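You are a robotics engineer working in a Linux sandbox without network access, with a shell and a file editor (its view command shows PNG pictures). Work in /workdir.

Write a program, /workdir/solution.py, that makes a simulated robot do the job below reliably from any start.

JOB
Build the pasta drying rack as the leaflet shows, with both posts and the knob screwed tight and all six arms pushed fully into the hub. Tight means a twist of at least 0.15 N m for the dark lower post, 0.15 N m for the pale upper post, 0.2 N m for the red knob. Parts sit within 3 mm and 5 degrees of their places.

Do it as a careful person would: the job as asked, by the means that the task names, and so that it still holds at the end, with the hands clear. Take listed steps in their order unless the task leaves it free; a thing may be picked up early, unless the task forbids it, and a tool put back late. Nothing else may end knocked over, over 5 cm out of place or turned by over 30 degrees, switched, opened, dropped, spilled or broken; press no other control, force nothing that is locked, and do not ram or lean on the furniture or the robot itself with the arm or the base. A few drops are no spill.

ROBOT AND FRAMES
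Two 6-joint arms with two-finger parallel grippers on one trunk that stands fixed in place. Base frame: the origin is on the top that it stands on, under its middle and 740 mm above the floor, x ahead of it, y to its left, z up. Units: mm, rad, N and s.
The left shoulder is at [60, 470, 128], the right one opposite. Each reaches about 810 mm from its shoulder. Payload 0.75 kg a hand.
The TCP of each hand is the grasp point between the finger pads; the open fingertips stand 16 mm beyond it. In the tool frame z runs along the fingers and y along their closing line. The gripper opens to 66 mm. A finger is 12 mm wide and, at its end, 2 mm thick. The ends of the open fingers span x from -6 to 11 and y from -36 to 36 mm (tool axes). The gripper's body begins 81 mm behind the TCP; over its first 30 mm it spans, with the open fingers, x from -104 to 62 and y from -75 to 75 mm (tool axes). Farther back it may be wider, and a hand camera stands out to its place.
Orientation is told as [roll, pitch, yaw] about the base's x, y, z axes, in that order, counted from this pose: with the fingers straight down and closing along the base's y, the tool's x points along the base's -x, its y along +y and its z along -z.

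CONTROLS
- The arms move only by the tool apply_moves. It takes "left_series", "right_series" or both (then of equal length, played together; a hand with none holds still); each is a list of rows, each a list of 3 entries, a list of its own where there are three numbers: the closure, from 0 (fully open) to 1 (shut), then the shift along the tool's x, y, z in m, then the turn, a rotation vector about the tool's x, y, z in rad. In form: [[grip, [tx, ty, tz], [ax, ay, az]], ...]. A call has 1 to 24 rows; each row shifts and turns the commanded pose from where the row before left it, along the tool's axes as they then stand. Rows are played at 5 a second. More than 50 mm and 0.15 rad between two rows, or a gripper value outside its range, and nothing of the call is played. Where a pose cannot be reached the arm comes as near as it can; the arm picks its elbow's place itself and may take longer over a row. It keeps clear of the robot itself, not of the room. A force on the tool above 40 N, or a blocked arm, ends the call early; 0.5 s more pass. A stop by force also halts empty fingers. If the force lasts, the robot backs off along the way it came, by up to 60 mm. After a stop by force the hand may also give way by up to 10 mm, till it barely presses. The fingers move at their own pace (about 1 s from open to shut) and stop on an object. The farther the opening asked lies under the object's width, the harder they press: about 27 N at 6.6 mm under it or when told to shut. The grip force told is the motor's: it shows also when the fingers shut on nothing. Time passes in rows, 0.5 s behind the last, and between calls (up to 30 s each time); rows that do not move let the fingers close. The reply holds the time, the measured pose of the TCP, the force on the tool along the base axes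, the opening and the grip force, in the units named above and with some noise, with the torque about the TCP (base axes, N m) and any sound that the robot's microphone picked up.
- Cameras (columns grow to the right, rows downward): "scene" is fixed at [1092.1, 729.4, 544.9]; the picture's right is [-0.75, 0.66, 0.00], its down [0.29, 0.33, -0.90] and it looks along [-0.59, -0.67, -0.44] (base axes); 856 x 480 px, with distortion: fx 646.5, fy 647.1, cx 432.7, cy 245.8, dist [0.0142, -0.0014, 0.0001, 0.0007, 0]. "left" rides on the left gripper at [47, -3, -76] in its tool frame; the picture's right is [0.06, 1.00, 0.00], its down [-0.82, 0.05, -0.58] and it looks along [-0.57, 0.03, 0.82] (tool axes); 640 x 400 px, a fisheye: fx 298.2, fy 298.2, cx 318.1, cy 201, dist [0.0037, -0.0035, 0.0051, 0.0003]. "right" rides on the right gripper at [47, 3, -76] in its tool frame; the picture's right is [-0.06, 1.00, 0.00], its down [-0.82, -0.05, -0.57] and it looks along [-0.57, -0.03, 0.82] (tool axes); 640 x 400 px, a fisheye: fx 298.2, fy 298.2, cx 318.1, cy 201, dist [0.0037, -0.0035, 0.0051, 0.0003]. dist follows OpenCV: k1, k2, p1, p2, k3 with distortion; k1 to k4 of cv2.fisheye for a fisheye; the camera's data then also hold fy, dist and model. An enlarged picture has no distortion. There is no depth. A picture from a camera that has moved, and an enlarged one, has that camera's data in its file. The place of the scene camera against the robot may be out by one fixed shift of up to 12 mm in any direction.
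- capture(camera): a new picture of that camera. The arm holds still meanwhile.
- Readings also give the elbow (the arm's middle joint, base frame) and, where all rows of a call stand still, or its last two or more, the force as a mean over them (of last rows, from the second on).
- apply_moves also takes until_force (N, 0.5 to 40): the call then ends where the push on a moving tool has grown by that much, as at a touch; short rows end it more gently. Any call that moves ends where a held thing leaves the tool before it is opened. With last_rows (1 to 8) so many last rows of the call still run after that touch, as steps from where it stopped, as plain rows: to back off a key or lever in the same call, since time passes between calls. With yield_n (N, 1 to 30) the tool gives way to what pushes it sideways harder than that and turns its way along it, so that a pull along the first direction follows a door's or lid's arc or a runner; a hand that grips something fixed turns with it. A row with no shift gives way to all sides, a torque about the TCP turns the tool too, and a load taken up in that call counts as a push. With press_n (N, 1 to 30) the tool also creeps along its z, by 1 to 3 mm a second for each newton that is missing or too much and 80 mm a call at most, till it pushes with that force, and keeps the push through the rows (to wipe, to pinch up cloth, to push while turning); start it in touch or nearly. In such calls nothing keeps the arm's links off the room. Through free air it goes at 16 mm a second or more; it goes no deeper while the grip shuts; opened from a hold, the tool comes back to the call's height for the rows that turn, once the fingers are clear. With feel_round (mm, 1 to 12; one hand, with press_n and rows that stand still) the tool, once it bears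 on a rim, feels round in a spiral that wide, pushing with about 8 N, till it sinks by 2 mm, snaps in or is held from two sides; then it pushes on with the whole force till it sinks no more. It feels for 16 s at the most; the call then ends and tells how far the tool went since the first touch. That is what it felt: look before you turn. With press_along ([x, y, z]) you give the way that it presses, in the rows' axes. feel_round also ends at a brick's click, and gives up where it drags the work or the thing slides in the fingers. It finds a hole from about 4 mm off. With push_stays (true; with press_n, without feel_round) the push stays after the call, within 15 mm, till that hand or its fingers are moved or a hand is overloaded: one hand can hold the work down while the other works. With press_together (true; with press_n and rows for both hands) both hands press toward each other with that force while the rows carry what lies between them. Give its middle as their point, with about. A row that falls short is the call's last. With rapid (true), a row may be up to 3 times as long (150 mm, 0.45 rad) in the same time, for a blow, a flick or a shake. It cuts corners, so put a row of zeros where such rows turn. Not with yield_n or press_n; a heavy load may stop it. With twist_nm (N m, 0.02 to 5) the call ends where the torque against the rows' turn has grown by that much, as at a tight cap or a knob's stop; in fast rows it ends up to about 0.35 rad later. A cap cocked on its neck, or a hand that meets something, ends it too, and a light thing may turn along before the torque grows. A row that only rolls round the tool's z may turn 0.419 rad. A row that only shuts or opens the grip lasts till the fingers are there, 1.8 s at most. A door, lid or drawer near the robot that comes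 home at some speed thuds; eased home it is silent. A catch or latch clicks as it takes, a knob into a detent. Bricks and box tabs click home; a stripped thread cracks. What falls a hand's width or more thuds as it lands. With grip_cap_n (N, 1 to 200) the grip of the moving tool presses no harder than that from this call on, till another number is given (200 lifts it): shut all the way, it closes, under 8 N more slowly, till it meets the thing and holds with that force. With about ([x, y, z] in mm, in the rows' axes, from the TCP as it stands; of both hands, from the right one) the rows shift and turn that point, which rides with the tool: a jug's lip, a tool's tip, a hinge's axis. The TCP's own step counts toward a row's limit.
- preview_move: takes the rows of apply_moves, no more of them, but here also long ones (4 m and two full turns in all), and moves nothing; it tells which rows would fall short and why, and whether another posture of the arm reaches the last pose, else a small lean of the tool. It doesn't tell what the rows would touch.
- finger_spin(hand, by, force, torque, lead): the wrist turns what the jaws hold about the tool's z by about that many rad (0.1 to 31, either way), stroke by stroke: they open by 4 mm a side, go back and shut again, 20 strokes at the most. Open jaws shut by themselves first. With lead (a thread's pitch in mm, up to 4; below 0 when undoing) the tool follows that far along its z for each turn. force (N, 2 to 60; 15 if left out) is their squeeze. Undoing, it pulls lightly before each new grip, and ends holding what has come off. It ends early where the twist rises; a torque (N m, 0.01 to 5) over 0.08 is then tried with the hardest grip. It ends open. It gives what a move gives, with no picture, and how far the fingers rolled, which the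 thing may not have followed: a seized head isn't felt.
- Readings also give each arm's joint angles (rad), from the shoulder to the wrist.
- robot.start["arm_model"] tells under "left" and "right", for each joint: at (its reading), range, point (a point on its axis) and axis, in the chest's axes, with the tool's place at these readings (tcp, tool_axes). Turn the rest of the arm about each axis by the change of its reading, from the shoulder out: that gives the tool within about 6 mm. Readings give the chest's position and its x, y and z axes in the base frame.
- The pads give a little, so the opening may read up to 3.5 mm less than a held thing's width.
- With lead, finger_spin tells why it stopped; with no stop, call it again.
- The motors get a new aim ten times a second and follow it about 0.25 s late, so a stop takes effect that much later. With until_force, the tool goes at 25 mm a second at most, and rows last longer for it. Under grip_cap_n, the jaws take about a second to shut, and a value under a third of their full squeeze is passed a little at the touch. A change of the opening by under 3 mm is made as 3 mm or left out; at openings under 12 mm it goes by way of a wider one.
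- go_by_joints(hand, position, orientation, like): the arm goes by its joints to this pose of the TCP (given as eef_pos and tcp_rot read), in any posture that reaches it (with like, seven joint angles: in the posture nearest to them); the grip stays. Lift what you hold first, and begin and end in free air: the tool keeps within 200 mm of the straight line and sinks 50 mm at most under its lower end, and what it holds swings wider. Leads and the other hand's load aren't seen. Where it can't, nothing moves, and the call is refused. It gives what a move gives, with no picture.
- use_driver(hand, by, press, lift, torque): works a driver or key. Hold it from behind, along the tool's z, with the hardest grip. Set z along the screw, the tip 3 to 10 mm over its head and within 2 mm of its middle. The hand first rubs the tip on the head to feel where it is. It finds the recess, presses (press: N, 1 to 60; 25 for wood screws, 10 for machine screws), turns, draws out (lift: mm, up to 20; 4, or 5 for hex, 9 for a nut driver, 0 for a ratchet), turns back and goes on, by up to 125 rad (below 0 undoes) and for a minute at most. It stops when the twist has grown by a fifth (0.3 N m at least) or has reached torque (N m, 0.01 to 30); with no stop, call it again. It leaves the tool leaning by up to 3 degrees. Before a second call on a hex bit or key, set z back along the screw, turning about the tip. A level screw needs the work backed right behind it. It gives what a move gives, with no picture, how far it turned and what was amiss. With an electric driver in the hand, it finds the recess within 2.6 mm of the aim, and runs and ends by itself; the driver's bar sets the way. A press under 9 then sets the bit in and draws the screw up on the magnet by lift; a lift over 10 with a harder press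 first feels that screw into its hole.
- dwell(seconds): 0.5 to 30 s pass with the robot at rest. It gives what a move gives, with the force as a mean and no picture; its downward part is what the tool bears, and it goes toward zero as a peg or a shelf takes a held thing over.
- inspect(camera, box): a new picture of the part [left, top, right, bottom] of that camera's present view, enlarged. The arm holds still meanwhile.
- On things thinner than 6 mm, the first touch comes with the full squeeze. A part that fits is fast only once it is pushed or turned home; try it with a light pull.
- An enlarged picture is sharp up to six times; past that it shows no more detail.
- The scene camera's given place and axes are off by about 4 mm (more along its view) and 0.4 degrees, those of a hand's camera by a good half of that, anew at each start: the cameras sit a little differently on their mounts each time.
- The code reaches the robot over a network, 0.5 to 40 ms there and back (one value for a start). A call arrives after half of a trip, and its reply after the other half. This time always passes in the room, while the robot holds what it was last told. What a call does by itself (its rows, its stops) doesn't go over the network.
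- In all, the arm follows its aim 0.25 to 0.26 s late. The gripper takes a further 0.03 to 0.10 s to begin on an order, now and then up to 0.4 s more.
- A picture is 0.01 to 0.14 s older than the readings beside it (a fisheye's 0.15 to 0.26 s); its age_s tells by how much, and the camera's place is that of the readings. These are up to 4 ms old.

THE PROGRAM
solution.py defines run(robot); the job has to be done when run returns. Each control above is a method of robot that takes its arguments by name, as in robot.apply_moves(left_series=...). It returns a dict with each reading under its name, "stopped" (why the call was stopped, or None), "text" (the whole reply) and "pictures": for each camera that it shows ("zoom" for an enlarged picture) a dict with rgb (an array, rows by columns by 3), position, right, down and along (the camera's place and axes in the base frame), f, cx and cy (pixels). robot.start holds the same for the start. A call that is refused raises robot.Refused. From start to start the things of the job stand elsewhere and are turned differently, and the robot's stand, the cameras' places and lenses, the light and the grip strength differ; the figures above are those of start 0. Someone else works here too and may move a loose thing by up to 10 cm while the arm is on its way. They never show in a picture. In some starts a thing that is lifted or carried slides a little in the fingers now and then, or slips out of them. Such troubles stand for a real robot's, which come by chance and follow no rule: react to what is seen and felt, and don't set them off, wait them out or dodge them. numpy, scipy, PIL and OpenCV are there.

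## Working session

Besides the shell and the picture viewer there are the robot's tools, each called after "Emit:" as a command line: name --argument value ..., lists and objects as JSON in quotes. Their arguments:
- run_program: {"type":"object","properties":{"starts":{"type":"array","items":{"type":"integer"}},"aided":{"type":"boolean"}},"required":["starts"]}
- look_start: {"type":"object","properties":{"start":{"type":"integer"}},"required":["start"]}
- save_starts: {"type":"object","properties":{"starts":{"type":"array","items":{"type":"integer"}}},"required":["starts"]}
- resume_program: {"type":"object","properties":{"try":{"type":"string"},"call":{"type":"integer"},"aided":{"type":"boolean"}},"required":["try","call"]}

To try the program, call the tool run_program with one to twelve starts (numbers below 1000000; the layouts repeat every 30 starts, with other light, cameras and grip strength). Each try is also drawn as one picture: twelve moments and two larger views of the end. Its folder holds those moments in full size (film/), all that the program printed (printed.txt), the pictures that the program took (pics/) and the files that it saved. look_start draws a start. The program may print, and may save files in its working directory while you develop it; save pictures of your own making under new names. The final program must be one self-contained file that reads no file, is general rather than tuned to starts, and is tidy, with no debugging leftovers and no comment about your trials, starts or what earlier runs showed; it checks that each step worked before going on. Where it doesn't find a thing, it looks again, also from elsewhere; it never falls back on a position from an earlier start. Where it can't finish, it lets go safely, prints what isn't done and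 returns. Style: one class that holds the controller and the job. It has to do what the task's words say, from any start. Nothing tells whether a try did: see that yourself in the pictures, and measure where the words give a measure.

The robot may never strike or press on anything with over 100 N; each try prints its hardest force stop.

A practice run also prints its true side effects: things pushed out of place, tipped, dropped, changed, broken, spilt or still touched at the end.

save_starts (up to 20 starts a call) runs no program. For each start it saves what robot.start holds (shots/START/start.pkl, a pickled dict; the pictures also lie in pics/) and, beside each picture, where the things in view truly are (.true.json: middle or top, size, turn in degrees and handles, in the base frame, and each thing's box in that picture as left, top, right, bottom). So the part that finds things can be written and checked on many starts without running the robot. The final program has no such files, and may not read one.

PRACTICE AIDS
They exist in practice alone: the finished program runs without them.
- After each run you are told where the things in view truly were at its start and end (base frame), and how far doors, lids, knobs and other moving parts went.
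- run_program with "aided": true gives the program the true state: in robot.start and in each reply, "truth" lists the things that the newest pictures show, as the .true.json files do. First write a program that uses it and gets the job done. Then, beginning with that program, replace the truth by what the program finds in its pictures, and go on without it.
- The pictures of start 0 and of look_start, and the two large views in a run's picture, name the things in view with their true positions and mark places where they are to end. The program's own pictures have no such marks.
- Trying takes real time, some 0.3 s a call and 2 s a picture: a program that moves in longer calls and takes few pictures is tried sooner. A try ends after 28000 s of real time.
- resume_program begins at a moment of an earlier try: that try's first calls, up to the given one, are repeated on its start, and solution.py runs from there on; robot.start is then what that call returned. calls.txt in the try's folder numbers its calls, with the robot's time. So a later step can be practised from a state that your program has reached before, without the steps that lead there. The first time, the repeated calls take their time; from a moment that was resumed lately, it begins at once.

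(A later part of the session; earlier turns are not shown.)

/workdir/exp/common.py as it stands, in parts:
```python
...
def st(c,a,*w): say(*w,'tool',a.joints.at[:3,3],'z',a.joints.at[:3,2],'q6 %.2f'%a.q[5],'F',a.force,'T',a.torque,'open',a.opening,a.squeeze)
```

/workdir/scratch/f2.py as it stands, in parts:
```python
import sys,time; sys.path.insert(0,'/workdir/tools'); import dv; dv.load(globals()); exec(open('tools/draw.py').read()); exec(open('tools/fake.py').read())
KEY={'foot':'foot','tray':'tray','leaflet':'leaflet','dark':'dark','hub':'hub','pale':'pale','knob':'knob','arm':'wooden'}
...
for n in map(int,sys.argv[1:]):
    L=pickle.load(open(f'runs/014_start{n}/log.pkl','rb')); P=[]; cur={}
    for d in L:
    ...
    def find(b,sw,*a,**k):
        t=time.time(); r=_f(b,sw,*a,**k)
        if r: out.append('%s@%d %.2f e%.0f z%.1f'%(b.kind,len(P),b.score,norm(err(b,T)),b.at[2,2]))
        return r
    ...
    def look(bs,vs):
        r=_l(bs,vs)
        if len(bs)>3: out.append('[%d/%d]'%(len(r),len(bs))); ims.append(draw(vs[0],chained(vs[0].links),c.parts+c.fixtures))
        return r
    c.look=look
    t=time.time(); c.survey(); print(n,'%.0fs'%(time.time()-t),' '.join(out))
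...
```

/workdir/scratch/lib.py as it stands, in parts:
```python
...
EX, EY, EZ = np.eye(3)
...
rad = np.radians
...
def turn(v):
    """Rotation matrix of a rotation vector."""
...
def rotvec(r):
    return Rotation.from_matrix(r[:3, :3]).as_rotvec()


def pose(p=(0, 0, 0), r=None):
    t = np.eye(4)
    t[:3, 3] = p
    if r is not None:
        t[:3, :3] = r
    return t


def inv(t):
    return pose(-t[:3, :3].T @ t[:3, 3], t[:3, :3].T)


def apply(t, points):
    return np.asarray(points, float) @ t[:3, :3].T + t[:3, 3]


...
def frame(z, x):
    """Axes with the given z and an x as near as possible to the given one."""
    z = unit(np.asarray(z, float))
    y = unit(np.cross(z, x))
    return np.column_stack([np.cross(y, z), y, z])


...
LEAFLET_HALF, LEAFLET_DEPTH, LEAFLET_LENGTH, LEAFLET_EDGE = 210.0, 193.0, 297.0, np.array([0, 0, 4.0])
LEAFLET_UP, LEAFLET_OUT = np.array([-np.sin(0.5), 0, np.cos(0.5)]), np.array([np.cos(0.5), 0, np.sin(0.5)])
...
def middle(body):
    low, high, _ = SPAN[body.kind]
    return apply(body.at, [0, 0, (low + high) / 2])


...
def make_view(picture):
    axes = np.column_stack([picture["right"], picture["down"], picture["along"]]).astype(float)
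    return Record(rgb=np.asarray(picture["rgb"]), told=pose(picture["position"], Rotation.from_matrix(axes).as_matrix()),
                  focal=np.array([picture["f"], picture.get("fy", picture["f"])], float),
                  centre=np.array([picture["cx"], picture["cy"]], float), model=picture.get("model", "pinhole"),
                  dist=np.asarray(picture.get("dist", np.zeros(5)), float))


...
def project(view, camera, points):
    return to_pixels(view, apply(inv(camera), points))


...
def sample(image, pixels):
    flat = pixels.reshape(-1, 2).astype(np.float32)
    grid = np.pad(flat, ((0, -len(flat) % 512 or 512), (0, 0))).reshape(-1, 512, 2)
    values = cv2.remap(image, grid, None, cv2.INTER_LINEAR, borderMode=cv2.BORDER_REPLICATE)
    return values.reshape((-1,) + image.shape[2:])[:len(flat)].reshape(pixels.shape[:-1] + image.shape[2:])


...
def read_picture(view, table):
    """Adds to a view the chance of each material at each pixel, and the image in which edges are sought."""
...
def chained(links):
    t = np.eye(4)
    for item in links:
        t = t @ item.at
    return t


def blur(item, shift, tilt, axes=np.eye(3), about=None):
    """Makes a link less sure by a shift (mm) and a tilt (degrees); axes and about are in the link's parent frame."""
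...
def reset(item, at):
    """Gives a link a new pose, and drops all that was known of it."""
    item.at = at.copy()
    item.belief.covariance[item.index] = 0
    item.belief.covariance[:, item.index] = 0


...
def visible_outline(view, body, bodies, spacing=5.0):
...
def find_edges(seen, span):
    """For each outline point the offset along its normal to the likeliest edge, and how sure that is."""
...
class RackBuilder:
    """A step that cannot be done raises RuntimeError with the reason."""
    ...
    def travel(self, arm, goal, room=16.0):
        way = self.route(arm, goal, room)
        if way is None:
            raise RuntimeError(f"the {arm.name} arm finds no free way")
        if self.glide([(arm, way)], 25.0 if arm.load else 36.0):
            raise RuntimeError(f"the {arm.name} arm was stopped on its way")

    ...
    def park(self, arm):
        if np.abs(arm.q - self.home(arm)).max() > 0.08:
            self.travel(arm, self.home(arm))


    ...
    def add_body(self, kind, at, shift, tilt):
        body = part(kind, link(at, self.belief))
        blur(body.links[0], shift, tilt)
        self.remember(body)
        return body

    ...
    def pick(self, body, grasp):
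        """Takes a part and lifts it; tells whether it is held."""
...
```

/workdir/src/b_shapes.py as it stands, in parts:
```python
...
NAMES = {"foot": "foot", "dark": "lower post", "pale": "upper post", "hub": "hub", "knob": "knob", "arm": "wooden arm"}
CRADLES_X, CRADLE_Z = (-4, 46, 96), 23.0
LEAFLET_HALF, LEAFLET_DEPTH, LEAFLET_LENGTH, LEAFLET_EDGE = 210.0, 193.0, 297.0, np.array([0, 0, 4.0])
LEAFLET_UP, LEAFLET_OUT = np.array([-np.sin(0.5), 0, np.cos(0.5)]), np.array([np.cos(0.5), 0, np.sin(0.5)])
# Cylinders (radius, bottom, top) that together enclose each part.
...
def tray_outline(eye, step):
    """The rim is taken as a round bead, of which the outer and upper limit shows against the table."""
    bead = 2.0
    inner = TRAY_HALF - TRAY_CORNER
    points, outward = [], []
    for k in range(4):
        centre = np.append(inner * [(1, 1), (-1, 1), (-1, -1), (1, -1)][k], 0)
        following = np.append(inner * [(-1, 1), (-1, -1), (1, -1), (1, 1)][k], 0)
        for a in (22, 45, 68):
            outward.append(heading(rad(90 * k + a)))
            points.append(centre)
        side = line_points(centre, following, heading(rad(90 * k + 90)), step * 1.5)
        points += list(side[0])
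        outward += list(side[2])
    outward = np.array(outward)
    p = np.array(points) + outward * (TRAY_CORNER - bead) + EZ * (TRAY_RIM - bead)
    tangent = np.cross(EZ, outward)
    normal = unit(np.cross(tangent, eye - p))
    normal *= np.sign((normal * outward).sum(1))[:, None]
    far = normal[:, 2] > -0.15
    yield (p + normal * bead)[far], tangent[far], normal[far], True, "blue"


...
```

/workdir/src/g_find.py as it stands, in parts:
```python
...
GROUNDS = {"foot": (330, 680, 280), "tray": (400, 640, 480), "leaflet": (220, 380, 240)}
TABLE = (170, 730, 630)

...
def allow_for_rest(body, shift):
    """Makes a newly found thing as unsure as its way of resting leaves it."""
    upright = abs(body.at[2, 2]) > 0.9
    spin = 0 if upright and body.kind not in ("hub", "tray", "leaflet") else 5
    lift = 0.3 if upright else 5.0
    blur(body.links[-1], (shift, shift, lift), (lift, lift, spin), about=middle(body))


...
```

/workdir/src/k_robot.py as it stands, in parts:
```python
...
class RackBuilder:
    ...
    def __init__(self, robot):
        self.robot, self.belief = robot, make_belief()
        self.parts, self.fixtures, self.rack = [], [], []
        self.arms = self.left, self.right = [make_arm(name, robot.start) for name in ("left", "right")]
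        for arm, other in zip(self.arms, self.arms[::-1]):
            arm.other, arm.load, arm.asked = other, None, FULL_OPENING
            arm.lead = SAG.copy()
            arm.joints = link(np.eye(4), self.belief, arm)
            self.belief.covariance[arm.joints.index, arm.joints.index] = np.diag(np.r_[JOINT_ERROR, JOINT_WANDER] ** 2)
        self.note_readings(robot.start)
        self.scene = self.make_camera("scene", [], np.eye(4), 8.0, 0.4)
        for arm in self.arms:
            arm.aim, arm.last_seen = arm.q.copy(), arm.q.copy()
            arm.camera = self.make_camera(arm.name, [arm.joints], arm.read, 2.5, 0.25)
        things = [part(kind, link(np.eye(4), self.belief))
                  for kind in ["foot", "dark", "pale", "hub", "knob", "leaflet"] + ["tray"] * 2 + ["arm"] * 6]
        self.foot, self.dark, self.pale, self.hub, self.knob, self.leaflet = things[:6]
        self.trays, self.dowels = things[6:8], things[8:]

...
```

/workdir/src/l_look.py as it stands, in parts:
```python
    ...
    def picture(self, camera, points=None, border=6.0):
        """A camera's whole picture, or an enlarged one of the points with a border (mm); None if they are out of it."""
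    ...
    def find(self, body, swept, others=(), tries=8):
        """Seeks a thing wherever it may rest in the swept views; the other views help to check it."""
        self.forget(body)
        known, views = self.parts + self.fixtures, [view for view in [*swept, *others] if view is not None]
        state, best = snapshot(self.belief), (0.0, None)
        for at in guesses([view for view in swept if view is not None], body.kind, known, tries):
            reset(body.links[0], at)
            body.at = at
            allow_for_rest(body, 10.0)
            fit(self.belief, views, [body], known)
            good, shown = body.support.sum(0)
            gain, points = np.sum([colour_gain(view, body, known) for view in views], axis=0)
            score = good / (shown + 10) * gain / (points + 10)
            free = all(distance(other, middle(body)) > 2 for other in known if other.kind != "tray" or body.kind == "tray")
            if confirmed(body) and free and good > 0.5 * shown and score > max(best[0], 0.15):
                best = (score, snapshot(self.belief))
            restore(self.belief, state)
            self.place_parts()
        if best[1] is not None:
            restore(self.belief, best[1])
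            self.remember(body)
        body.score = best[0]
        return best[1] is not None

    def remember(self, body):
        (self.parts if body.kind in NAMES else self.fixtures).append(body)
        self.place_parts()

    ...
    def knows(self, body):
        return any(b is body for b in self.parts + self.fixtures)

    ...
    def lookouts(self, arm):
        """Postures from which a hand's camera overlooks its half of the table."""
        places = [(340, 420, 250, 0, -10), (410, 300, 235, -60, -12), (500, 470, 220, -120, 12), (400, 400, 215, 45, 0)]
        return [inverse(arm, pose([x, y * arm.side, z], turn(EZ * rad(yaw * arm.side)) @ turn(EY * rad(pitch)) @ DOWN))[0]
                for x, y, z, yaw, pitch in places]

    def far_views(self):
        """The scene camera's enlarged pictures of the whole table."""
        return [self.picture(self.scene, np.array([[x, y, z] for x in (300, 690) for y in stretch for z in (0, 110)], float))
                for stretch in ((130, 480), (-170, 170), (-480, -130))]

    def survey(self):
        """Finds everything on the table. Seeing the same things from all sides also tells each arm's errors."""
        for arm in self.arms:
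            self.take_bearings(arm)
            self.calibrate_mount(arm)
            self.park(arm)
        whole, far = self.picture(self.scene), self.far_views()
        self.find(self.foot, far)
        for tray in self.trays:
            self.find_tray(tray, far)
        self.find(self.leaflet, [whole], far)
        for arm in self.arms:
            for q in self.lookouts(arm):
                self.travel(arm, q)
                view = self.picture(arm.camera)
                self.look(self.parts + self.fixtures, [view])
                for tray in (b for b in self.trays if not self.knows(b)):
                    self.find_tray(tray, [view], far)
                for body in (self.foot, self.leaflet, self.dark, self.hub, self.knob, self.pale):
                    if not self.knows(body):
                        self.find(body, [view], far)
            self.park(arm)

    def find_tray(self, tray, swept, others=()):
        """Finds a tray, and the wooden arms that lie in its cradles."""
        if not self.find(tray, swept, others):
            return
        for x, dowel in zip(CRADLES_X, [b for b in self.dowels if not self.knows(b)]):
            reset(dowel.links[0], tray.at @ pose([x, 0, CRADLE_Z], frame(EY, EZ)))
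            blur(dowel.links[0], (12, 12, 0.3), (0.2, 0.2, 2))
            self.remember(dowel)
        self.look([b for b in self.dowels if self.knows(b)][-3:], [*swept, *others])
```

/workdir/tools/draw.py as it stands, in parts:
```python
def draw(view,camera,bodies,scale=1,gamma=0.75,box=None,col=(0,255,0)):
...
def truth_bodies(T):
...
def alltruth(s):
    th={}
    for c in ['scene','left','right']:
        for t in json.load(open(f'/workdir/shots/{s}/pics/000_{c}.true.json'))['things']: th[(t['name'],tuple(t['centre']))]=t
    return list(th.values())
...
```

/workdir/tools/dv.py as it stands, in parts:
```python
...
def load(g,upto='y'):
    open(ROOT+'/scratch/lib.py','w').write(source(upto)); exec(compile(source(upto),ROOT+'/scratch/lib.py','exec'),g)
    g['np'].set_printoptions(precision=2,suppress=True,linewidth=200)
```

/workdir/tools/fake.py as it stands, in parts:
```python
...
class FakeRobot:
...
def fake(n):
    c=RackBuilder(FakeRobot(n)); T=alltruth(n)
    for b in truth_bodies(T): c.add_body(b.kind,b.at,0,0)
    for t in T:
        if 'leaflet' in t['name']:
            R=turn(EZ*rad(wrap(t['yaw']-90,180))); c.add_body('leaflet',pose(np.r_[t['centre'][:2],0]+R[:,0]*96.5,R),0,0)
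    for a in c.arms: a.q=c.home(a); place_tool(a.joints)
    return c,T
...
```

View /workdir/scratch/s4.jpg

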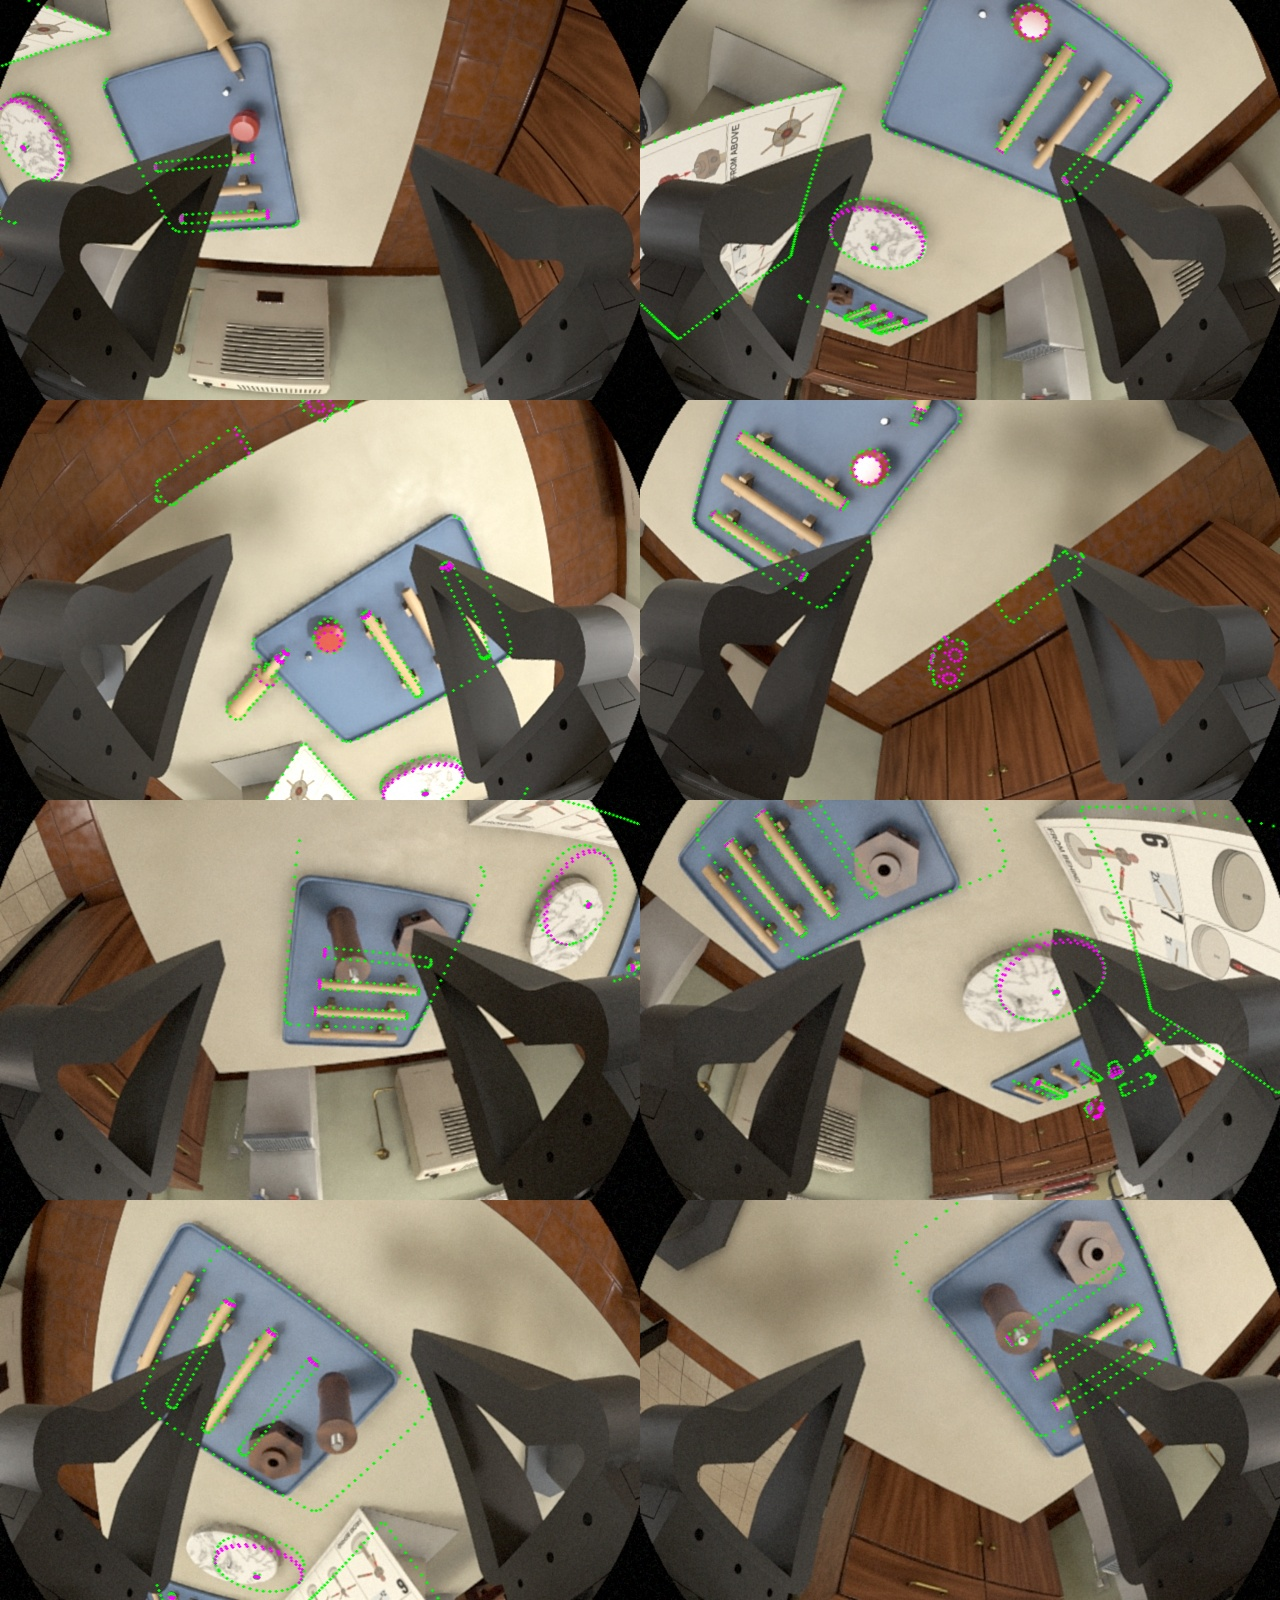

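```bash
cd /workdir; python3 - <<'E'
s=open('src/g_find.py').read()
s=s.replace('TABLE = (170, 730, 630)','TABLE = (170, 674, 476)')
open('src/g_find.py','w').write(s)
s=open('src/b_shapes.py').read()
s=s.replace('''    far = normal[:, 2] > -0.15
    yield (p + normal * bead)[far], tangent[far], normal[far], True, "blue"
''','''    near = normal[:, 2:] < -0.15
    yield np.where(near, p * [1, 1, 0] + outward * bead + EZ * NEAR_Z, p + normal * bead), tangent, normal, True, "blue"
''').replace('"""The rim is taken as a round bead, of which the outer and upper limit shows against the table."""','"""On the far sides the round rim shows against the table, on the near sides the foot of the wall."""')
s=s.replace('CRADLES_X,','NEAR_Z = 1.0\nCRADLES_X,',1)
open('src/b_shapes.py','w').write(s)
s=open('src/l_look.py').read()
s=s.replace('max(best[0], 0.15)','max(best[0], 0.35)')
s=s[:s.index('        whole, far = self.picture')]
s+='''        whole, far = self.picture(self.scene), self.far_views()
        landmarks = [self.foot, *self.trays, self.leaflet]
        for body in landmarks:
            self.find(body, [whole], far)
        for arm in self.arms:
            for index, q in enumerate(self.lookouts(arm)):
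                self.travel(arm, q)
                view = self.picture(arm.camera)
                self.look([b for b in self.parts + self.fixtures if b.kind != "arm" or index > 1], [view])
                for body in landmarks + [self.dark, self.hub, self.knob, self.pale] * (index > 0):
                    if not self.knows(body):
                        self.find(body, [view], far)
                for tray in (b for b in self.trays if index == 1 and self.knows(b) and b.at[1, 3] * arm.side > 0):
                    self.lay_dowels(tray, [view, *far])
            self.park(arm)

    def lay_dowels(self, tray, views):
        """Expects a wooden arm in each of a tray's cradles."""
        dowels = [b for b in self.dowels if not self.knows(b)][:3]
        for x, dowel in zip(CRADLES_X, dowels):
            reset(dowel.links[0], pose([x, 0, CRADLE_Z], frame(EY, EZ)))
            blur(dowel.links[0], (1.0, 5.0, 0.3), (0.2, 0.2, 0.7))
            dowel.links = tray.links + dowel.links
            self.remember(dowel)
        self.look(dowels, views)
'''
s=s.replace('''        places = [(340, 420, 250, 0, -10), (410, 300, 235, -60, -12),''','''        places = [(340, 420, 250, 0, -10), (410, 300, 235, -60, -12),''')
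open('src/l_look.py','w').write(s)
E
cat >> scratch/f2.py <<'E'
    res=[]
    for v in FAR[0]:
        for b in c.trays:
            s=visible_outline(v,b,c.parts+c.fixtures)
            if s is not None and len(s.point)>40:
                o,qq=find_edges(s,6); nr=s.point[:,2]<5; res.append('%.1f/%.1f'%tuple(np.median(o[k&(qq>0.3)])/s.scale if (k&(qq>0.3)).any() else 0 for k in (nr,~nr)))
    print('     near/far',res)
E
sed -i 's/    c.look=look/    c.look=look; FAR=[]; _fv=c.far_views; c.far_views=lambda:(FAR.append(_fv()),FAR[0])[1]/; s/if len(bs)>3: out/if vs[0].model=="fisheye" and len(vs)==1: out/' scratch/f2.py
(python3 scratch/f2.py 10 13 16 18 > scratch/o2.txt 2>&1 &) ; python3 scratch/f2.py 0 4 5 8; sleep 15; cat scratch/o2.txt
```

```text
0 78s foot@8 0.69 e2 z1.0 tray@8 0.69 e599 z1.0 tray@8 0.62 e7 z1.0 leaflet@8 0.70 e21 z1.0 [2/4] [4/4] hub@6 0.58 e4 z1.0 [4/8] knob@5 0.56 e6 z1.0 pale@5 0.85 e4 z0.0 [5/10] [3/7] [4/7] dark@2 0.87 e1 z1.0 [6/14] [5/14]
     14 fo[3,2,-1] hu[2,1,0] ar[2,5,0] ar[2,5,1] ar[3,5,1] kn[2,5,-1] pa[2,4,-1] da[3,0,0] ar[3,0,0] ar[4,0,0] ar[3,0,1] tr[38,-593,-6] tr[2,5,-5] le[-13,-4,-1]
     near/far ['-0.3/0.0', '0.0/-0.0', '0.0/0.1', '-0.3/-0.0']
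4 65s foot@8 0.57 e11 z1.0 tray@8 0.80 e18 z1.0 tray@8 0.48 e26 z1.0 leaflet@8 0.69 e10 z1.0 [2/4] [4/4] hub@6 0.71 e14 z1.0 knob@6 0.58 e12 z1.0 [6/9] pale@5 0.68 e6 z0.1 [5/10] [4/7] [5/7] dark@2 0.84 e4 z1.0 [8/14] [5/14]
     14 fo[0,-2,-1] hu[2,-1,0] kn[-2,-2,0] ar[-1,-1,0] ar[-1,-1,1] ar[0,-1,1] pa[-3,-2,-1] da[1,-2,0] ar[1,-1,0] ar[2,-2,1] ar[2,-2,1] tr[-2,-1,-5] tr[1,-4,-6] le[-1,-1,-1]
     near/far ['-0.6/1.0', '-0.3/1.0', '-1.2/0.3', '-1.0/0.6']
5 75s foot@8 0.59 e13 z1.0 tray@8 0.74 e21 z1.0 tray@8 0.72 e13 z1.0 leaflet@8 0.69 e30 z1.0 [2/4] [4/4] dark@6 0.62 e20 z1.0 hub@6 0.79 e16 z1.0 pale@6 0.77 e9 z0.0 [7/10] knob@5 0.65 e6 z1.0 [6/11] [4/8] [6/8] [5/14] [5/14]
     14 fo[0,7,0] da[2,0,0] hu[2,1,0] pa[-1,10,1] ar[-1,7,0] ar[-1,8,1] ar[-1,9,1] kn[-2,7,-1] ar[2,1,0] ar[3,2,0] ar[3,2,0] tr[2,0,-6] tr[-1,8,-6] le[-12,-3,-1]
     near/far ['0.0/0.7', '-0.8/0.8', '-0.9/0.9']
8 84s foot@8 0.66 e42 z1.0 tray@8 0.75 e51 z1.0 tray@8 0.71 e48 z1.0 leaflet@8 0.69 e1730 z1.0 [1/4] [0/4] hub@6 0.65 e55 z1.0 knob@6 0.38 e42 z0.1 [0/9] pale@5 0.79 e24 z0.0 [4/10] [2/7] [5/7] dark@2 0.83 e34 z1.0 [6/14] [4/14]
     14 fo[-2,28,0] hu[-1,29,-3] kn[-1,23,8] ar[-7,33,0] ar[-7,34,0] ar[-7,35,0] pa[2,15,8] da[0,27,-2] ar[3,28,0] ar[3,28,0] ar[3,29,0] tr[-9,38,-6] tr[2,27,-6] le[999,999,999]
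     near/far ['-1.0/1.2', '-0.9/1.0', '-1.0/1.1', '-1.1/1.0']
```

```bash
cd /workdir; cat scratch/o2.txt | cut -c1-330; cat > scratch/f3.py <<'E'
import sys,time; sys.path.insert(0,'/workdir/tools'); import dv; dv.load(globals()); exec(open('tools/draw.py').read()); exec(open('tools/fake.py').read())
for n in (0,4,5,8,10,13,16,18):
    L=pickle.load(open(f'runs/014_start{n}/log.pkl','rb')); P=[list(d['pics'].values())[0] for d in L if d['call'] in('inspect','capture')][2:6]
    c=RackBuilder(FakeRobot(n)); T=alltruth(n); V=[]
    for p in P: v=make_view(p); v.links=c.scene.links; V.append(read_picture(v,c.scene.table))
    B=[c.add_body(b.kind,b.at,(0.3,0.3,0.2),(0.05,0.05,0.4*(b.kind in('arm','hub')))) for b in truth_bodies(T) if b.kind!='tray']
    t0=c.scene.links[0].at.copy(); blur(c.scene.links[0],10,0.5); r=c.look(B,V); t1=c.scene.links[0].at
    s=''
    c.find(c.leaflet,V[:1],V[1:]); b=c.leaflet; blur(b.links[0],5,1.5); c.look([b],V[:1]); 
    l=[x for x in T if 'leaflet' in x['name']]
    print(n,len(r),len(B),'shift',t1[:3,3]-t0[:3,3],'turn(cam axes)',np.degrees(rotvec(inv(t0)@t1)),'| leaflet z',b.at[2,3].round(1),'tilt',np.degrees(b.at[2,:2]),[apply(inv(b.at),x['centre']) for x in l])
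E
python3 scratch/f3.py
```

```text
10 82s foot@8 0.69 e5 z1.0 tray@8 0.80 e8 z1.0 tray@8 0.67 e11 z1.0 leaflet@8 0.60 e1730 z1.0 [2/4] [4/4] pale@6 0.74 e13 z0.0 [6/8] knob@5 0.62 e8 z1.0 [6/9] [1/6] [4/6] dark@2 0.49 e5 z1.0 hub@2 0.75 e6 z1.0 [7/14] [4/14]
     14 fo[7,4,-1] pa[7,5,0] ar[7,4,0] ar[8,4,0] ar[8,4,0] kn[6,5,0] da[5,1,0] hu[5,1,0] ar[5,1,0] ar[5,0,0] ar[6,0,0] tr[6,4,-5] tr[7,5,-6] le[999,999,999]
     near/far ['0.0/0.1', '-0.6/1.2', '-1.7/1.1', '0.0/1.4', '-1.8/0.9']
13 81s foot@8 0.66 e16 z1.0 tray@8 0.63 e34 z1.0 tray@8 0.49 e26 z1.0 leaflet@8 0.72 e40 z1.0 [2/4] [4/4] dark@6 0.78 e11 z1.0 hub@6 0.78 e12 z1.0 [6/9] knob@5 0.73 e12 z-1.0 pale@5 0.86 e13 z1.0 [6/11] [4/8] [7/8] [4/14] [6/14]
     14 fo[7,7,-1] da[11,3,-1] hu[11,4,-1] ar[5,10,1] ar[5,10,1] ar[5,11,2] kn[3,8,-2] pa[3,9,0] ar[12,4,1] ar[12,5,2] ar[12,5,2] tr[4,11,-5] tr[12,3,-5] le[-6,6,0]
     near/far ['-1.5/1.2', '-2.1/1.2', '-0.7/1.1', '-0.5/1.0']
16 91s foot@8 0.70 e17 z1.0 tray@8 0.57 e20 z1.0 tray@8 0.56 e34 z1.0 leaflet@8 0.66 e41 z1.0 [1/4] [4/4] dark@6 0.68 e12 z1.0 hub@6 0.68 e13 z1.0 knob@6 0.63 e21 z1.0 [7/10] pale@5 0.81 e14 z1.0 [6/11] [4/8] [7/8] [4/14] [6/14]
     14 fo[1,5,-1] da[1,2,-1] hu[1,3,0] kn[-1,13,-1] ar[0,12,0] ar[0,12,1] ar[1,12,1] pa[0,13,0] ar[2,3,1] ar[2,2,1] ar[3,2,2] tr[1,2,-5] tr[0,13,-5] le[-17,10,-1]
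     near/far ['-0.9/0.7', '-0.4/0.8', '-1.2/0.1', '-0.2/0.8']
18 72s foot@8 0.63 e16 z1.0 tray@8 0.77 e16 z1.0 tray@8 0.63 e25 z1.0 leaflet@8 0.52 e34 z1.0 [2/4] [4/4] knob@6 0.72 e4 z1.0 pale@6 0.88 e4 z0.0 [7/9] [4/9] [1/6] [5/6] hub@2 0.80 e6 z1.0 [6/13] dark@1 0.83 e7 z1.0 [5/14]
     14 fo[5,3,-1] kn[4,6,0] pa[3,3,-2] ar[3,4,-1] ar[4,4,-1] ar[4,4,0] hu[6,-2,0] ar[7,-1,0] ar[7,-1,1] ar[7,0,1] da[6,-2,0] tr[3,4,-7] tr[6,-2,-6] le[-7,-2,0]
     near/far ['-1.1/0.3', '0.1/0.4', '-0.4/0.3', '-0.3/0.4']
0 10 10 shift [  1.05 -11.76  -1.64] turn(cam axes) [-0.29  0.36  0.55] | leaflet z 2.9 tilt [ 1.76 -0.55] [array([-79.66,   6.39, 132.66])]
4 10 10 shift [16.05  1.88  1.84] turn(cam axes) [-0.04  0.26 -0.01] | leaflet z 4.9 tilt [1.08 0.08] [array([-103.83,   -6.99,  130.14])]
5 10 10 shift [ 6.55  7.78 -2.73] turn(cam axes) [-0.04 -0.11  0.33] | leaflet z 1.2 tilt [ 0.84 -0.86] [array([-82.74,   8.93, 133.14])]
8 10 10 shift [15.01 -8.73  4.13] turn(cam axes) [-0.47 -0.07 -0.08] | leaflet z 1.4 tilt [2.03 0.43] []
10 10 10 shift [ 3.17 -5.04  2.99] turn(cam axes) [-0.21 -0.06  0.33] | leaflet z 2.3 tilt [ 1.23 -0.73] []
13 10 10 shift [  0.93 -11.58   2.55] turn(cam axes) [-0.15  0.07  0.13] | leaflet z 4.7 tilt [2.1  0.27] [array([-75.49,  -9.97, 131.2 ])]
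16 11 11 shift [10.14 -0.65  2.43] turn(cam axes) [-0.3  -0.29  0.25] | leaflet z 5.9 tilt [2.04 0.15] [array([-78.79,  -6.85, 129.98])]
18 10 10 shift [ 5.31 -0.07 -3.5 ] turn(cam axes) [-0.48  0.37 -0.22] | leaflet z 3.8 tilt [ 1.58 -0.63] [array([-81.22,   6.48, 131.54])]
```

```bash
cd /workdir; python3 - <<'E'
s=open('src/b_shapes.py').read()
s=s.replace('np.array([0, 0, 4.0])','np.array([0, 0, 7.4])').replace('np.array([-np.sin(0.5), 0, np.cos(0.5)]), np.array([np.cos(0.5), 0, np.sin(0.5)])','np.array([-0.5, 0, 0.866]), np.array([0.866, 0, 0.5])')
s=s.replace('NEAR_Z = 1.0\n','').replace('p * [1, 1, 0] + outward * bead + EZ * NEAR_Z, p + normal * bead)','p * [1, 1, 0] + outward * 1.3 + EZ * 1.5, p + normal * (bead + 0.4))')
open('src/b_shapes.py','w').write(s)
s=open('src/k_robot.py').read()
s=s.replace('np.eye(4), 8.0, 0.4)','np.eye(4), 9.0, 0.4)')
open('src/k_robot.py','w').write(s)
E
python3 - <<'E'
import pickle,cv2,numpy as np
L=pickle.load(open('/workdir/runs/014_start16/log.pkl','rb')); P=[list(d['pics'].values())[0]['rgb'] for d in L if d['call'] in('inspect','capture')]
cv2.imwrite('/workdir/scratch/m.png',np.hstack([P[4][:400,:,::-1],P[7][:,:,::-1]]))
E
(python3 scratch/f2.py 10 13 16 18 > scratch/o2.txt 2>&1 &) ; python3 scratch/f2.py 0 4 5 8 | cut -c1-300; sleep 25; cut -c1-300 scratch/o2.txt
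```

```text
0 78s foot@8 0.69 e2 z1.0 tray@8 0.68 e597 z1.0 tray@8 0.63 e6 z1.0 leaflet@8 0.72 e21 z1.0 [2/4] [4/4] hub@6 0.80 e17 z1.0 [5/8] knob@5 0.55 e7 z1.0 pale@5 0.85 e8 z0.0 [5/10] [3/7] [5/7] dark@2 0.87 e9 z1.0 [6/14] [5/14]
     14 fo[3,-5,0] hu[2,-6,0] ar[4,-2,0] ar[4,-3,1] ar[4,-3,1] kn[4,-2,-1] pa[4,-3,-1] da[2,-7,0] ar[2,-7,0] ar[3,-7,0] ar[3,-7,1] tr[38,-600,-6] tr[4,-2,-6] le[-5,-6,1]
     near/far ['-0.1/0.0', '0.2/-0.2', '0.0/0.1', '0.2/-0.1']
4 93s foot@8 0.57 e11 z1.0 tray@8 0.81 e9 z1.0 tray@8 0.49 e19 z1.0 leaflet@8 0.70 e27 z1.0 [2/4] [4/4] hub@6 0.71 e17 z1.0 [5/8] knob@5 0.68 e7 z1.0 pale@5 0.66 e10 z0.1 [5/10] [4/7] [5/7] [7/13] dark@1 0.86 e4 z1.0 [5/14]
     14 fo[-1,-1,-1] hu[-1,-3,0] ar[-2,2,0] ar[-1,2,1] ar[-1,2,1] kn[-3,1,-1] pa[-4,1,-2] ar[-1,-3,0] ar[0,-4,1] ar[0,-4,1] da[-1,-4,0] tr[-1,2,-6] tr[-1,-6,-6] le[-11,-5,1]
     near/far ['-0.2/0.4', '-0.2/0.4', '-0.8/0.4', '-0.7/0.4']
5 68s foot@8 0.59 e13 z1.0 tray@8 0.74 e38 z1.0 tray@8 0.73 e29 z1.0 leaflet@8 0.69 e39 z1.0 [3/4] [4/4] dark@6 0.64 e30 z1.0 hub@6 0.79 e26 z1.0 pale@6 0.77 e13 z0.0 [7/10] knob@5 0.63 e9 z1.0 [6/11] [4/8] [7/8] [6/14] [5/14]
     14 fo[0,4,0] da[1,-1,0] hu[1,0,0] pa[0,6,2] ar[-1,4,0] ar[-1,5,1] ar[0,5,1] kn[-2,4,-1] ar[2,-1,0] ar[3,0,0] ar[2,1,1] tr[1,-1,-6] tr[-1,5,-6] le[-6,1,1]
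     near/far ['0.0/0.7', '-0.5/0.4', '-0.5/0.5']
8 81s foot@8 0.66 e45 z1.0 tray@8 0.75 e50 z1.0 tray@8 0.71 e43 z1.0 leaflet@8 0.71 e1730 z1.0 [2/4] [2/4] hub@6 0.68 e24 z1.0 knob@6 0.76 e15 z1.0 [7/9] pale@5 0.81 e14 z0.0 [6/10] [3/7] [6/7] dark@2 0.83 e6 z1.0 [6/14] [4/14]
     14 fo[3,6,-1] hu[4,3,0] kn[4,7,0] ar[5,7,1] ar[5,7,1] ar[5,6,1] pa[4,8,1] da[3,4,-1] ar[5,3,1] ar[5,3,1] ar[5,3,1] tr[4,8,-5] tr[4,2,-5] le[999,999,999]
     near/far ['-0.8/0.6', '0.1/0.4', '0.0/1.0', '-0.7/0.9']
10 83s foot@8 0.69 e5 z1.0 tray@8 0.80 e7 z1.0 tray@8 0.66 e6 z1.0 leaflet@8 0.58 e1730 z1.0 [2/4] [3/4] pale@6 0.75 e9 z0.0 [6/8] knob@5 0.39 e11 z-0.0 [5/9] [1/6] [4/6] dark@2 0.50 e9 z1.0 hub@2 0.75 e9 z1.0 [6/14] [5/14]
     14 fo[7,4,0] pa[7,5,1] ar[8,5,1] ar[8,5,1] ar[8,4,1] kn[8,6,1] da[6,1,0] hu[6,1,0] ar[6,1,0] ar[7,0,0] ar[7,0,0] tr[5,-1,-6] tr[7,5,-5] le[999,999,999]
     near/far ['0.9/-0.0', '-0.2/0.6', '-0.9/0.6', '0.0/0.7', '-0.9/0.6']
13 83s foot@8 0.66 e16 z1.0 tray@8 0.63 e24 z1.0 tray@8 0.49 e17 z1.0 leaflet@8 0.72 e4 z1.0 [2/4] [3/4] hub@6 0.76 e9 z1.0 [5/8] knob@5 0.47 e11 z-0.2 pale@5 0.86 e9 z1.0 [5/10] [3/7] [5/7] dark@2 0.85 e9 z1.0 [4/14] [6/14]
     14 fo[6,6,-1] hu[9,3,0] ar[3,8,0] ar[4,8,1] ar[4,9,1] kn[1,9,-2] pa[2,8,0] da[10,3,0] ar[10,4,1] ar[10,5,1] ar[10,5,2] tr[3,9,-6] tr[9,3,-5] le[17,-12,1]
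     near/far ['-1.0/0.6', '-1.6/0.5', '-0.1/0.8', '0.1/0.6']
16 86s foot@8 0.70 e17 z1.0 tray@8 0.58 e18 z1.0 tray@8 0.56 e31 z1.0 leaflet@8 0.74 e34 z1.0 [1/4] [3/4] hub@6 0.68 e8 z1.0 knob@6 0.70 e12 z1.0 [7/9] pale@5 0.83 e10 z1.0 [6/10] [4/7] [7/7] dark@2 0.82 e7 z1.0 [6/14] [6/14]
     14 fo[0,8,0] hu[0,7,0] kn[0,13,-1] ar[0,12,0] ar[0,11,1] ar[2,12,1] pa[0,12,0] da[-1,6,-1] ar[0,7,0] ar[0,6,1] ar[1,6,1] tr[-1,6,-6] tr[0,13,-6] le[-10,11,1]
     near/far ['-0.2/0.1', '0.2/0.3', '-0.8/-0.2', '0.3/0.2']
18 85s foot@8 0.63 e17 z1.0 tray@8 0.78 e16 z1.0 tray@8 0.64 e17 z1.0 leaflet@8 0.59 e3 z1.0 [2/4] [3/4] knob@6 0.71 e3 z1.0 pale@6 0.88 e2 z0.0 [7/9] [4/9] [1/6] [4/6] hub@2 0.80 e7 z1.0 [6/13] dark@1 0.82 e8 z1.0 [5/14]
     14 fo[5,6,0] kn[4,8,0] pa[3,5,-1] ar[2,7,0] ar[4,7,0] ar[4,7,0] hu[7,2,0] ar[8,3,0] ar[8,3,0] ar[8,4,1] da[7,2,0] tr[3,7,-6] tr[7,2,-6] le[10,9,1]
     near/far ['-0.6/0.0', '0.3/0.2', '-0.0/-0.0', '0.0/0.1']
```

View /workdir/scratch/m.png

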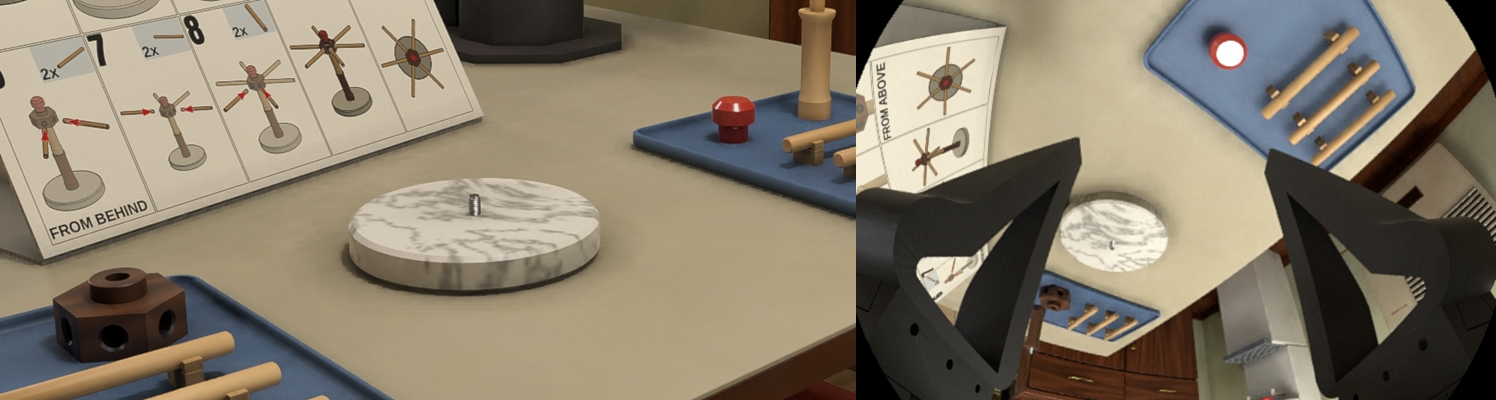

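```bash
cd /workdir
cat > scratch/f4.py <<'E'
import sys,time; sys.path.insert(0,'/workdir/tools'); import dv; dv.load(globals()); exec(open('tools/draw.py').read()); exec(open('tools/fake.py').read())
ims=[]
for n in (13,18):
    L=pickle.load(open(f'runs/014_start{n}/log.pkl','rb')); P=[list(d['pics'].values())[0] for d in L if d['call'] in('inspect','capture')][2:6]
    c=RackBuilder(FakeRobot(n)); T=alltruth(n); V=[]
    for p in P: v=make_view(p); v.links=c.scene.links; V.append(read_picture(v,c.scene.table))
    for b in [c.foot,*c.trays,c.leaflet]: c.find(b,V[:1],V[1:])
    print(c.leaflet.support,c.leaflet.score)
    v=V[0]; im=draw(v,chained(v.links),[c.leaflet],2); m=(project(v,v.told,middle(c.leaflet))*2).astype(int); x0=np.clip(m[0]-350,0,1712-700); y0=np.clip(m[1]-280,0,960-520)
    ch=cv2.resize(cv2.cvtColor((v.chance['marble']*255).astype('u1'),cv2.COLOR_GRAY2BGR),None,fx=2,fy=2)
    ims.append(np.hstack([im[y0:y0+520,x0:x0+700],ch[y0:y0+520,x0:x0+700]]))
cv2.imwrite('scratch/m.png',np.vstack(ims))
E
python3 scratch/f4.py
```

```text
[[ 68. 115.]
 [ 13.  16.]
 [ 38.  46.]
 [ 35.  56.]] 0.722932189326884
[[ 46. 111.]
 [ 14.  26.]
 [ 31.  40.]
 [  0.   0.]] 0.5891848035678742
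```

View /workdir/scratch/m.png

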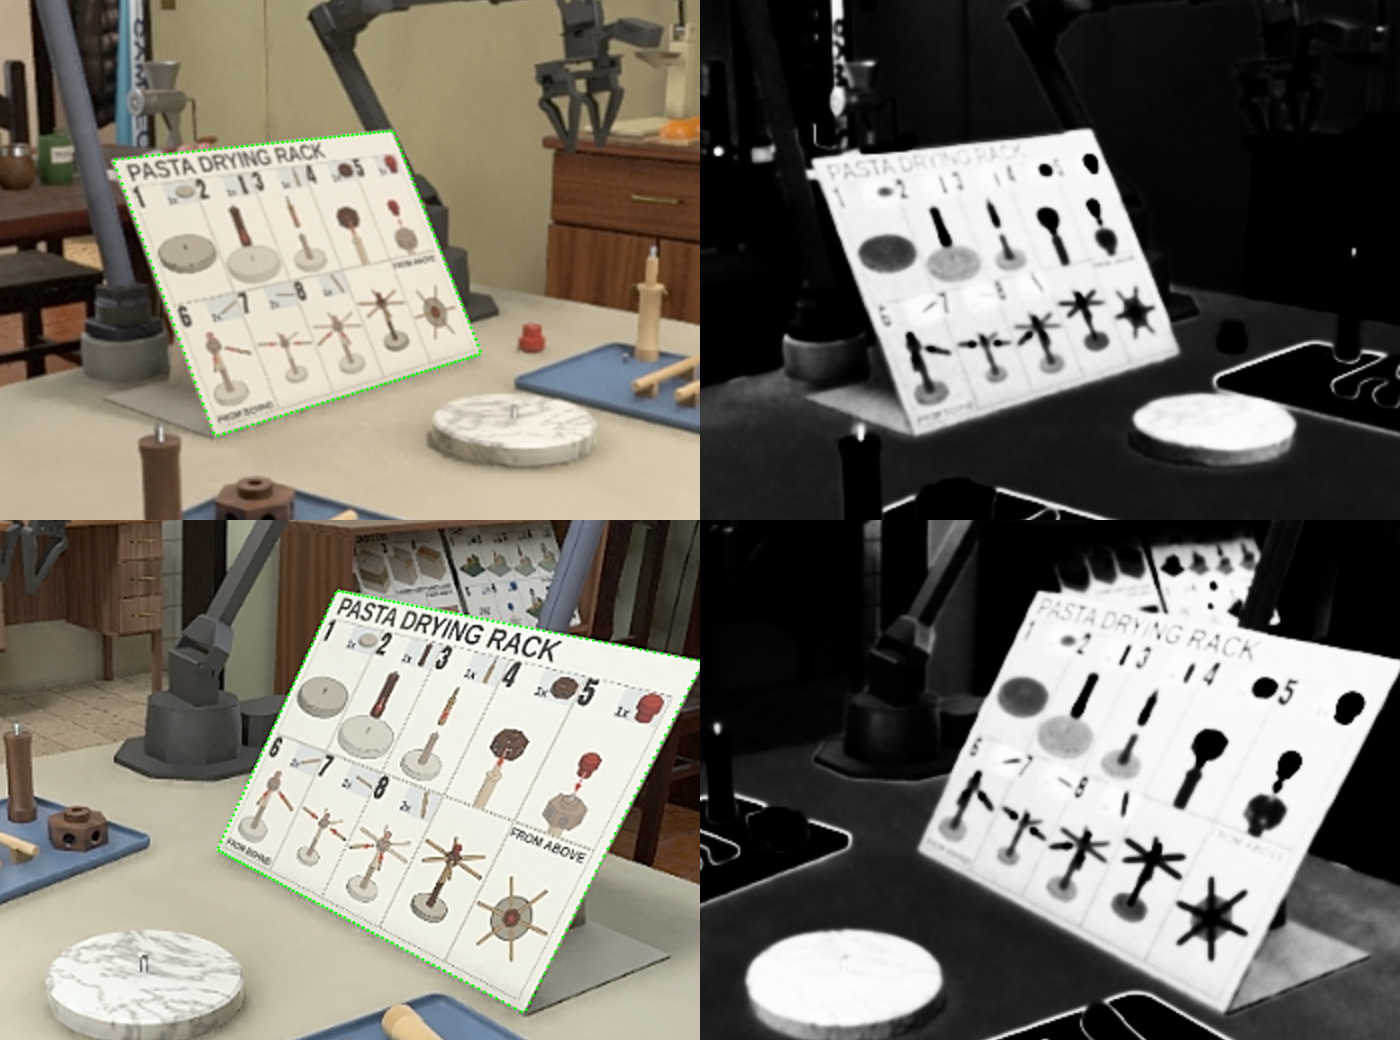

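```bash
cd /workdir; cat > scratch/f5.py <<'E'
import sys,time; sys.path.insert(0,'/workdir/tools'); import dv; dv.load(globals()); exec(open('tools/draw.py').read()); exec(open('tools/fake.py').read())
from scipy.optimize import least_squares
D=[]
for n in (0,4,5,13,16,18):
    L=pickle.load(open(f'runs/014_start{n}/log.pkl','rb')); P=[list(d['pics'].values())[0] for d in L if d['call'] in('inspect','capture')][2:6]
    c=RackBuilder(FakeRobot(n)); T=alltruth(n); V=[]
    for p in P: v=make_view(p); v.links=c.scene.links; V.append(read_picture(v,c.scene.table))
    B=[c.add_body(b.kind,b.at,(0.3,0.3,0.2),(0.05,0.05,0.4*(b.kind in('arm','hub')))) for b in truth_bodies(T) if b.kind!='tray']
    c.look(B,V); cam=c.scene.links[0].at.copy(); c.find(c.leaflet,V[:1],V[1:]); v=V[0]
    s=visible_outline(v,c.leaflet,[c.leaflet]); st=np.arange(-8,8.01,0.25); ch=sample(v.chance['marble'],s.pixel[:,None]+s.normal[:,None]*st[:,None]); ok=(ch[:,:6].mean(1)>0.6)&(ch[:,-6:].mean(1)<0.3)
    off=st[np.argmin(ch[:,4:]-ch[:,:-4],1)+2]; tgt=s.pixel+s.normal*off[:,None]; uv=np.c_[s.point[:,1]/LEAFLET_HALF,(s.point-LEAFLET_EDGE)@LEAFLET_UP/LEAFLET_LENGTH]
    l=[x for x in T if 'leaflet' in x['name']][0]; D.append((v,cam,uv[ok],tgt[ok],s.normal[ok],l))
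def res(p):
    half,length,lean,z,x0=p[:5]; out=[]
    for i,(v,cam,uv,tgt,nrm,l) in enumerate(D):
        e=p[5+3*i:8+3*i]; at=pose(np.r_[l['centre'][:2]+e[:2],0],turn(EZ*rad(l['yaw']-90+e[2])))
        P=np.array([x0,0,z])+uv[:,:1]*half*EY+uv[:,1:]*length*np.array([-np.sin(rad(lean)),0,np.cos(rad(lean))])
        out+=[((project(v,cam,apply(at,P))-tgt)*nrm).sum(1),e*[2,2,3]]
    return np.concatenate(out)
r=least_squares(res,np.r_[210,297,30,5,90,np.zeros(18)],loss='soft_l1'); print(r.x[:5],r.x[5:],np.median(np.abs(r.fun)))
E
python3 scratch/f5.py
```

```text
[211.43 302.79  30.06   4.99  95.99] [ 0.47  0.11 -0.46 -0.09 -0.34  0.18 -0.03 -1.64  0.53 -0.24 -0.28  0.01 -0.07 -0.11 -0.07  0.14  0.23 -0.23] 0.2732796982162441
```

```bash
cd /workdir; sed -i 's/= 210.0, 193.0, 297.0, np.array(\[0, 0, 7.4\])/= 211.0, 193.0, 302.0, np.array([0, 0, 5.0])/' src/b_shapes.py; python3 - <<'E'
s=open('/workdir/src/g_find.py').read()
s=s.replace('''    lift = 0.3 if upright else 5.0
''','''    lift = 5.0 if not upright else 0.8 if body.kind == "leaflet" else 0.3
''').replace("(lift, lift, spin)","(0.6 * lift, 0.6 * lift, spin)" if False else "(lift, lift, spin)")
open('/workdir/src/g_find.py','w').write(s)
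E
(python3 scratch/f2.py 13 18 > scratch/o2.txt 2>&1 &) ; python3 scratch/f2.py 5 8 | cut -c1-300|grep -v near; sleep 10; cut -c1-300 scratch/o2.txt|grep -v near
```

```text
5 76s foot@8 0.59 e13 z1.0 tray@8 0.74 e38 z1.0 tray@8 0.73 e29 z1.0 leaflet@8 0.69 e43 z1.0 [2/4] [4/4] dark@6 0.62 e32 z1.0 hub@6 0.79 e28 z1.0 pale@6 0.77 e16 z0.0 [7/10] knob@5 0.64 e11 z1.0 [6/11] [4/8] [6/8] [5/14] [5/14]
     14 fo[-2,5,0] da[0,-1,0] hu[-1,0,0] pa[-2,8,1] ar[-3,5,0] ar[-2,6,1] ar[-2,7,1] kn[-4,5,0] ar[0,-1,0] ar[1,0,0] ar[1,1,0] tr[0,-1,-6] tr[-3,6,-6] le[-12,-9,-2]
8 81s foot@8 0.66 e45 z1.0 tray@8 0.75 e50 z1.0 tray@8 0.71 e43 z1.0 leaflet@8 0.71 e1730 z1.0 [3/4] [4/4] hub@6 0.74 e3 z1.0 knob@6 0.77 e4 z1.0 [7/9] pale@5 0.81 e2 z0.0 [6/10] [3/7] [6/7] dark@2 0.83 e1 z1.0 [6/14] [4/14]
     14 fo[1,1,0] hu[2,0,0] kn[0,3,0] ar[1,3,1] ar[1,3,1] ar[1,3,1] pa[0,3,1] da[1,0,0] ar[3,0,0] ar[3,0,1] ar[3,0,1] tr[0,3,-6] tr[2,-1,-6] le[999,999,999]
```

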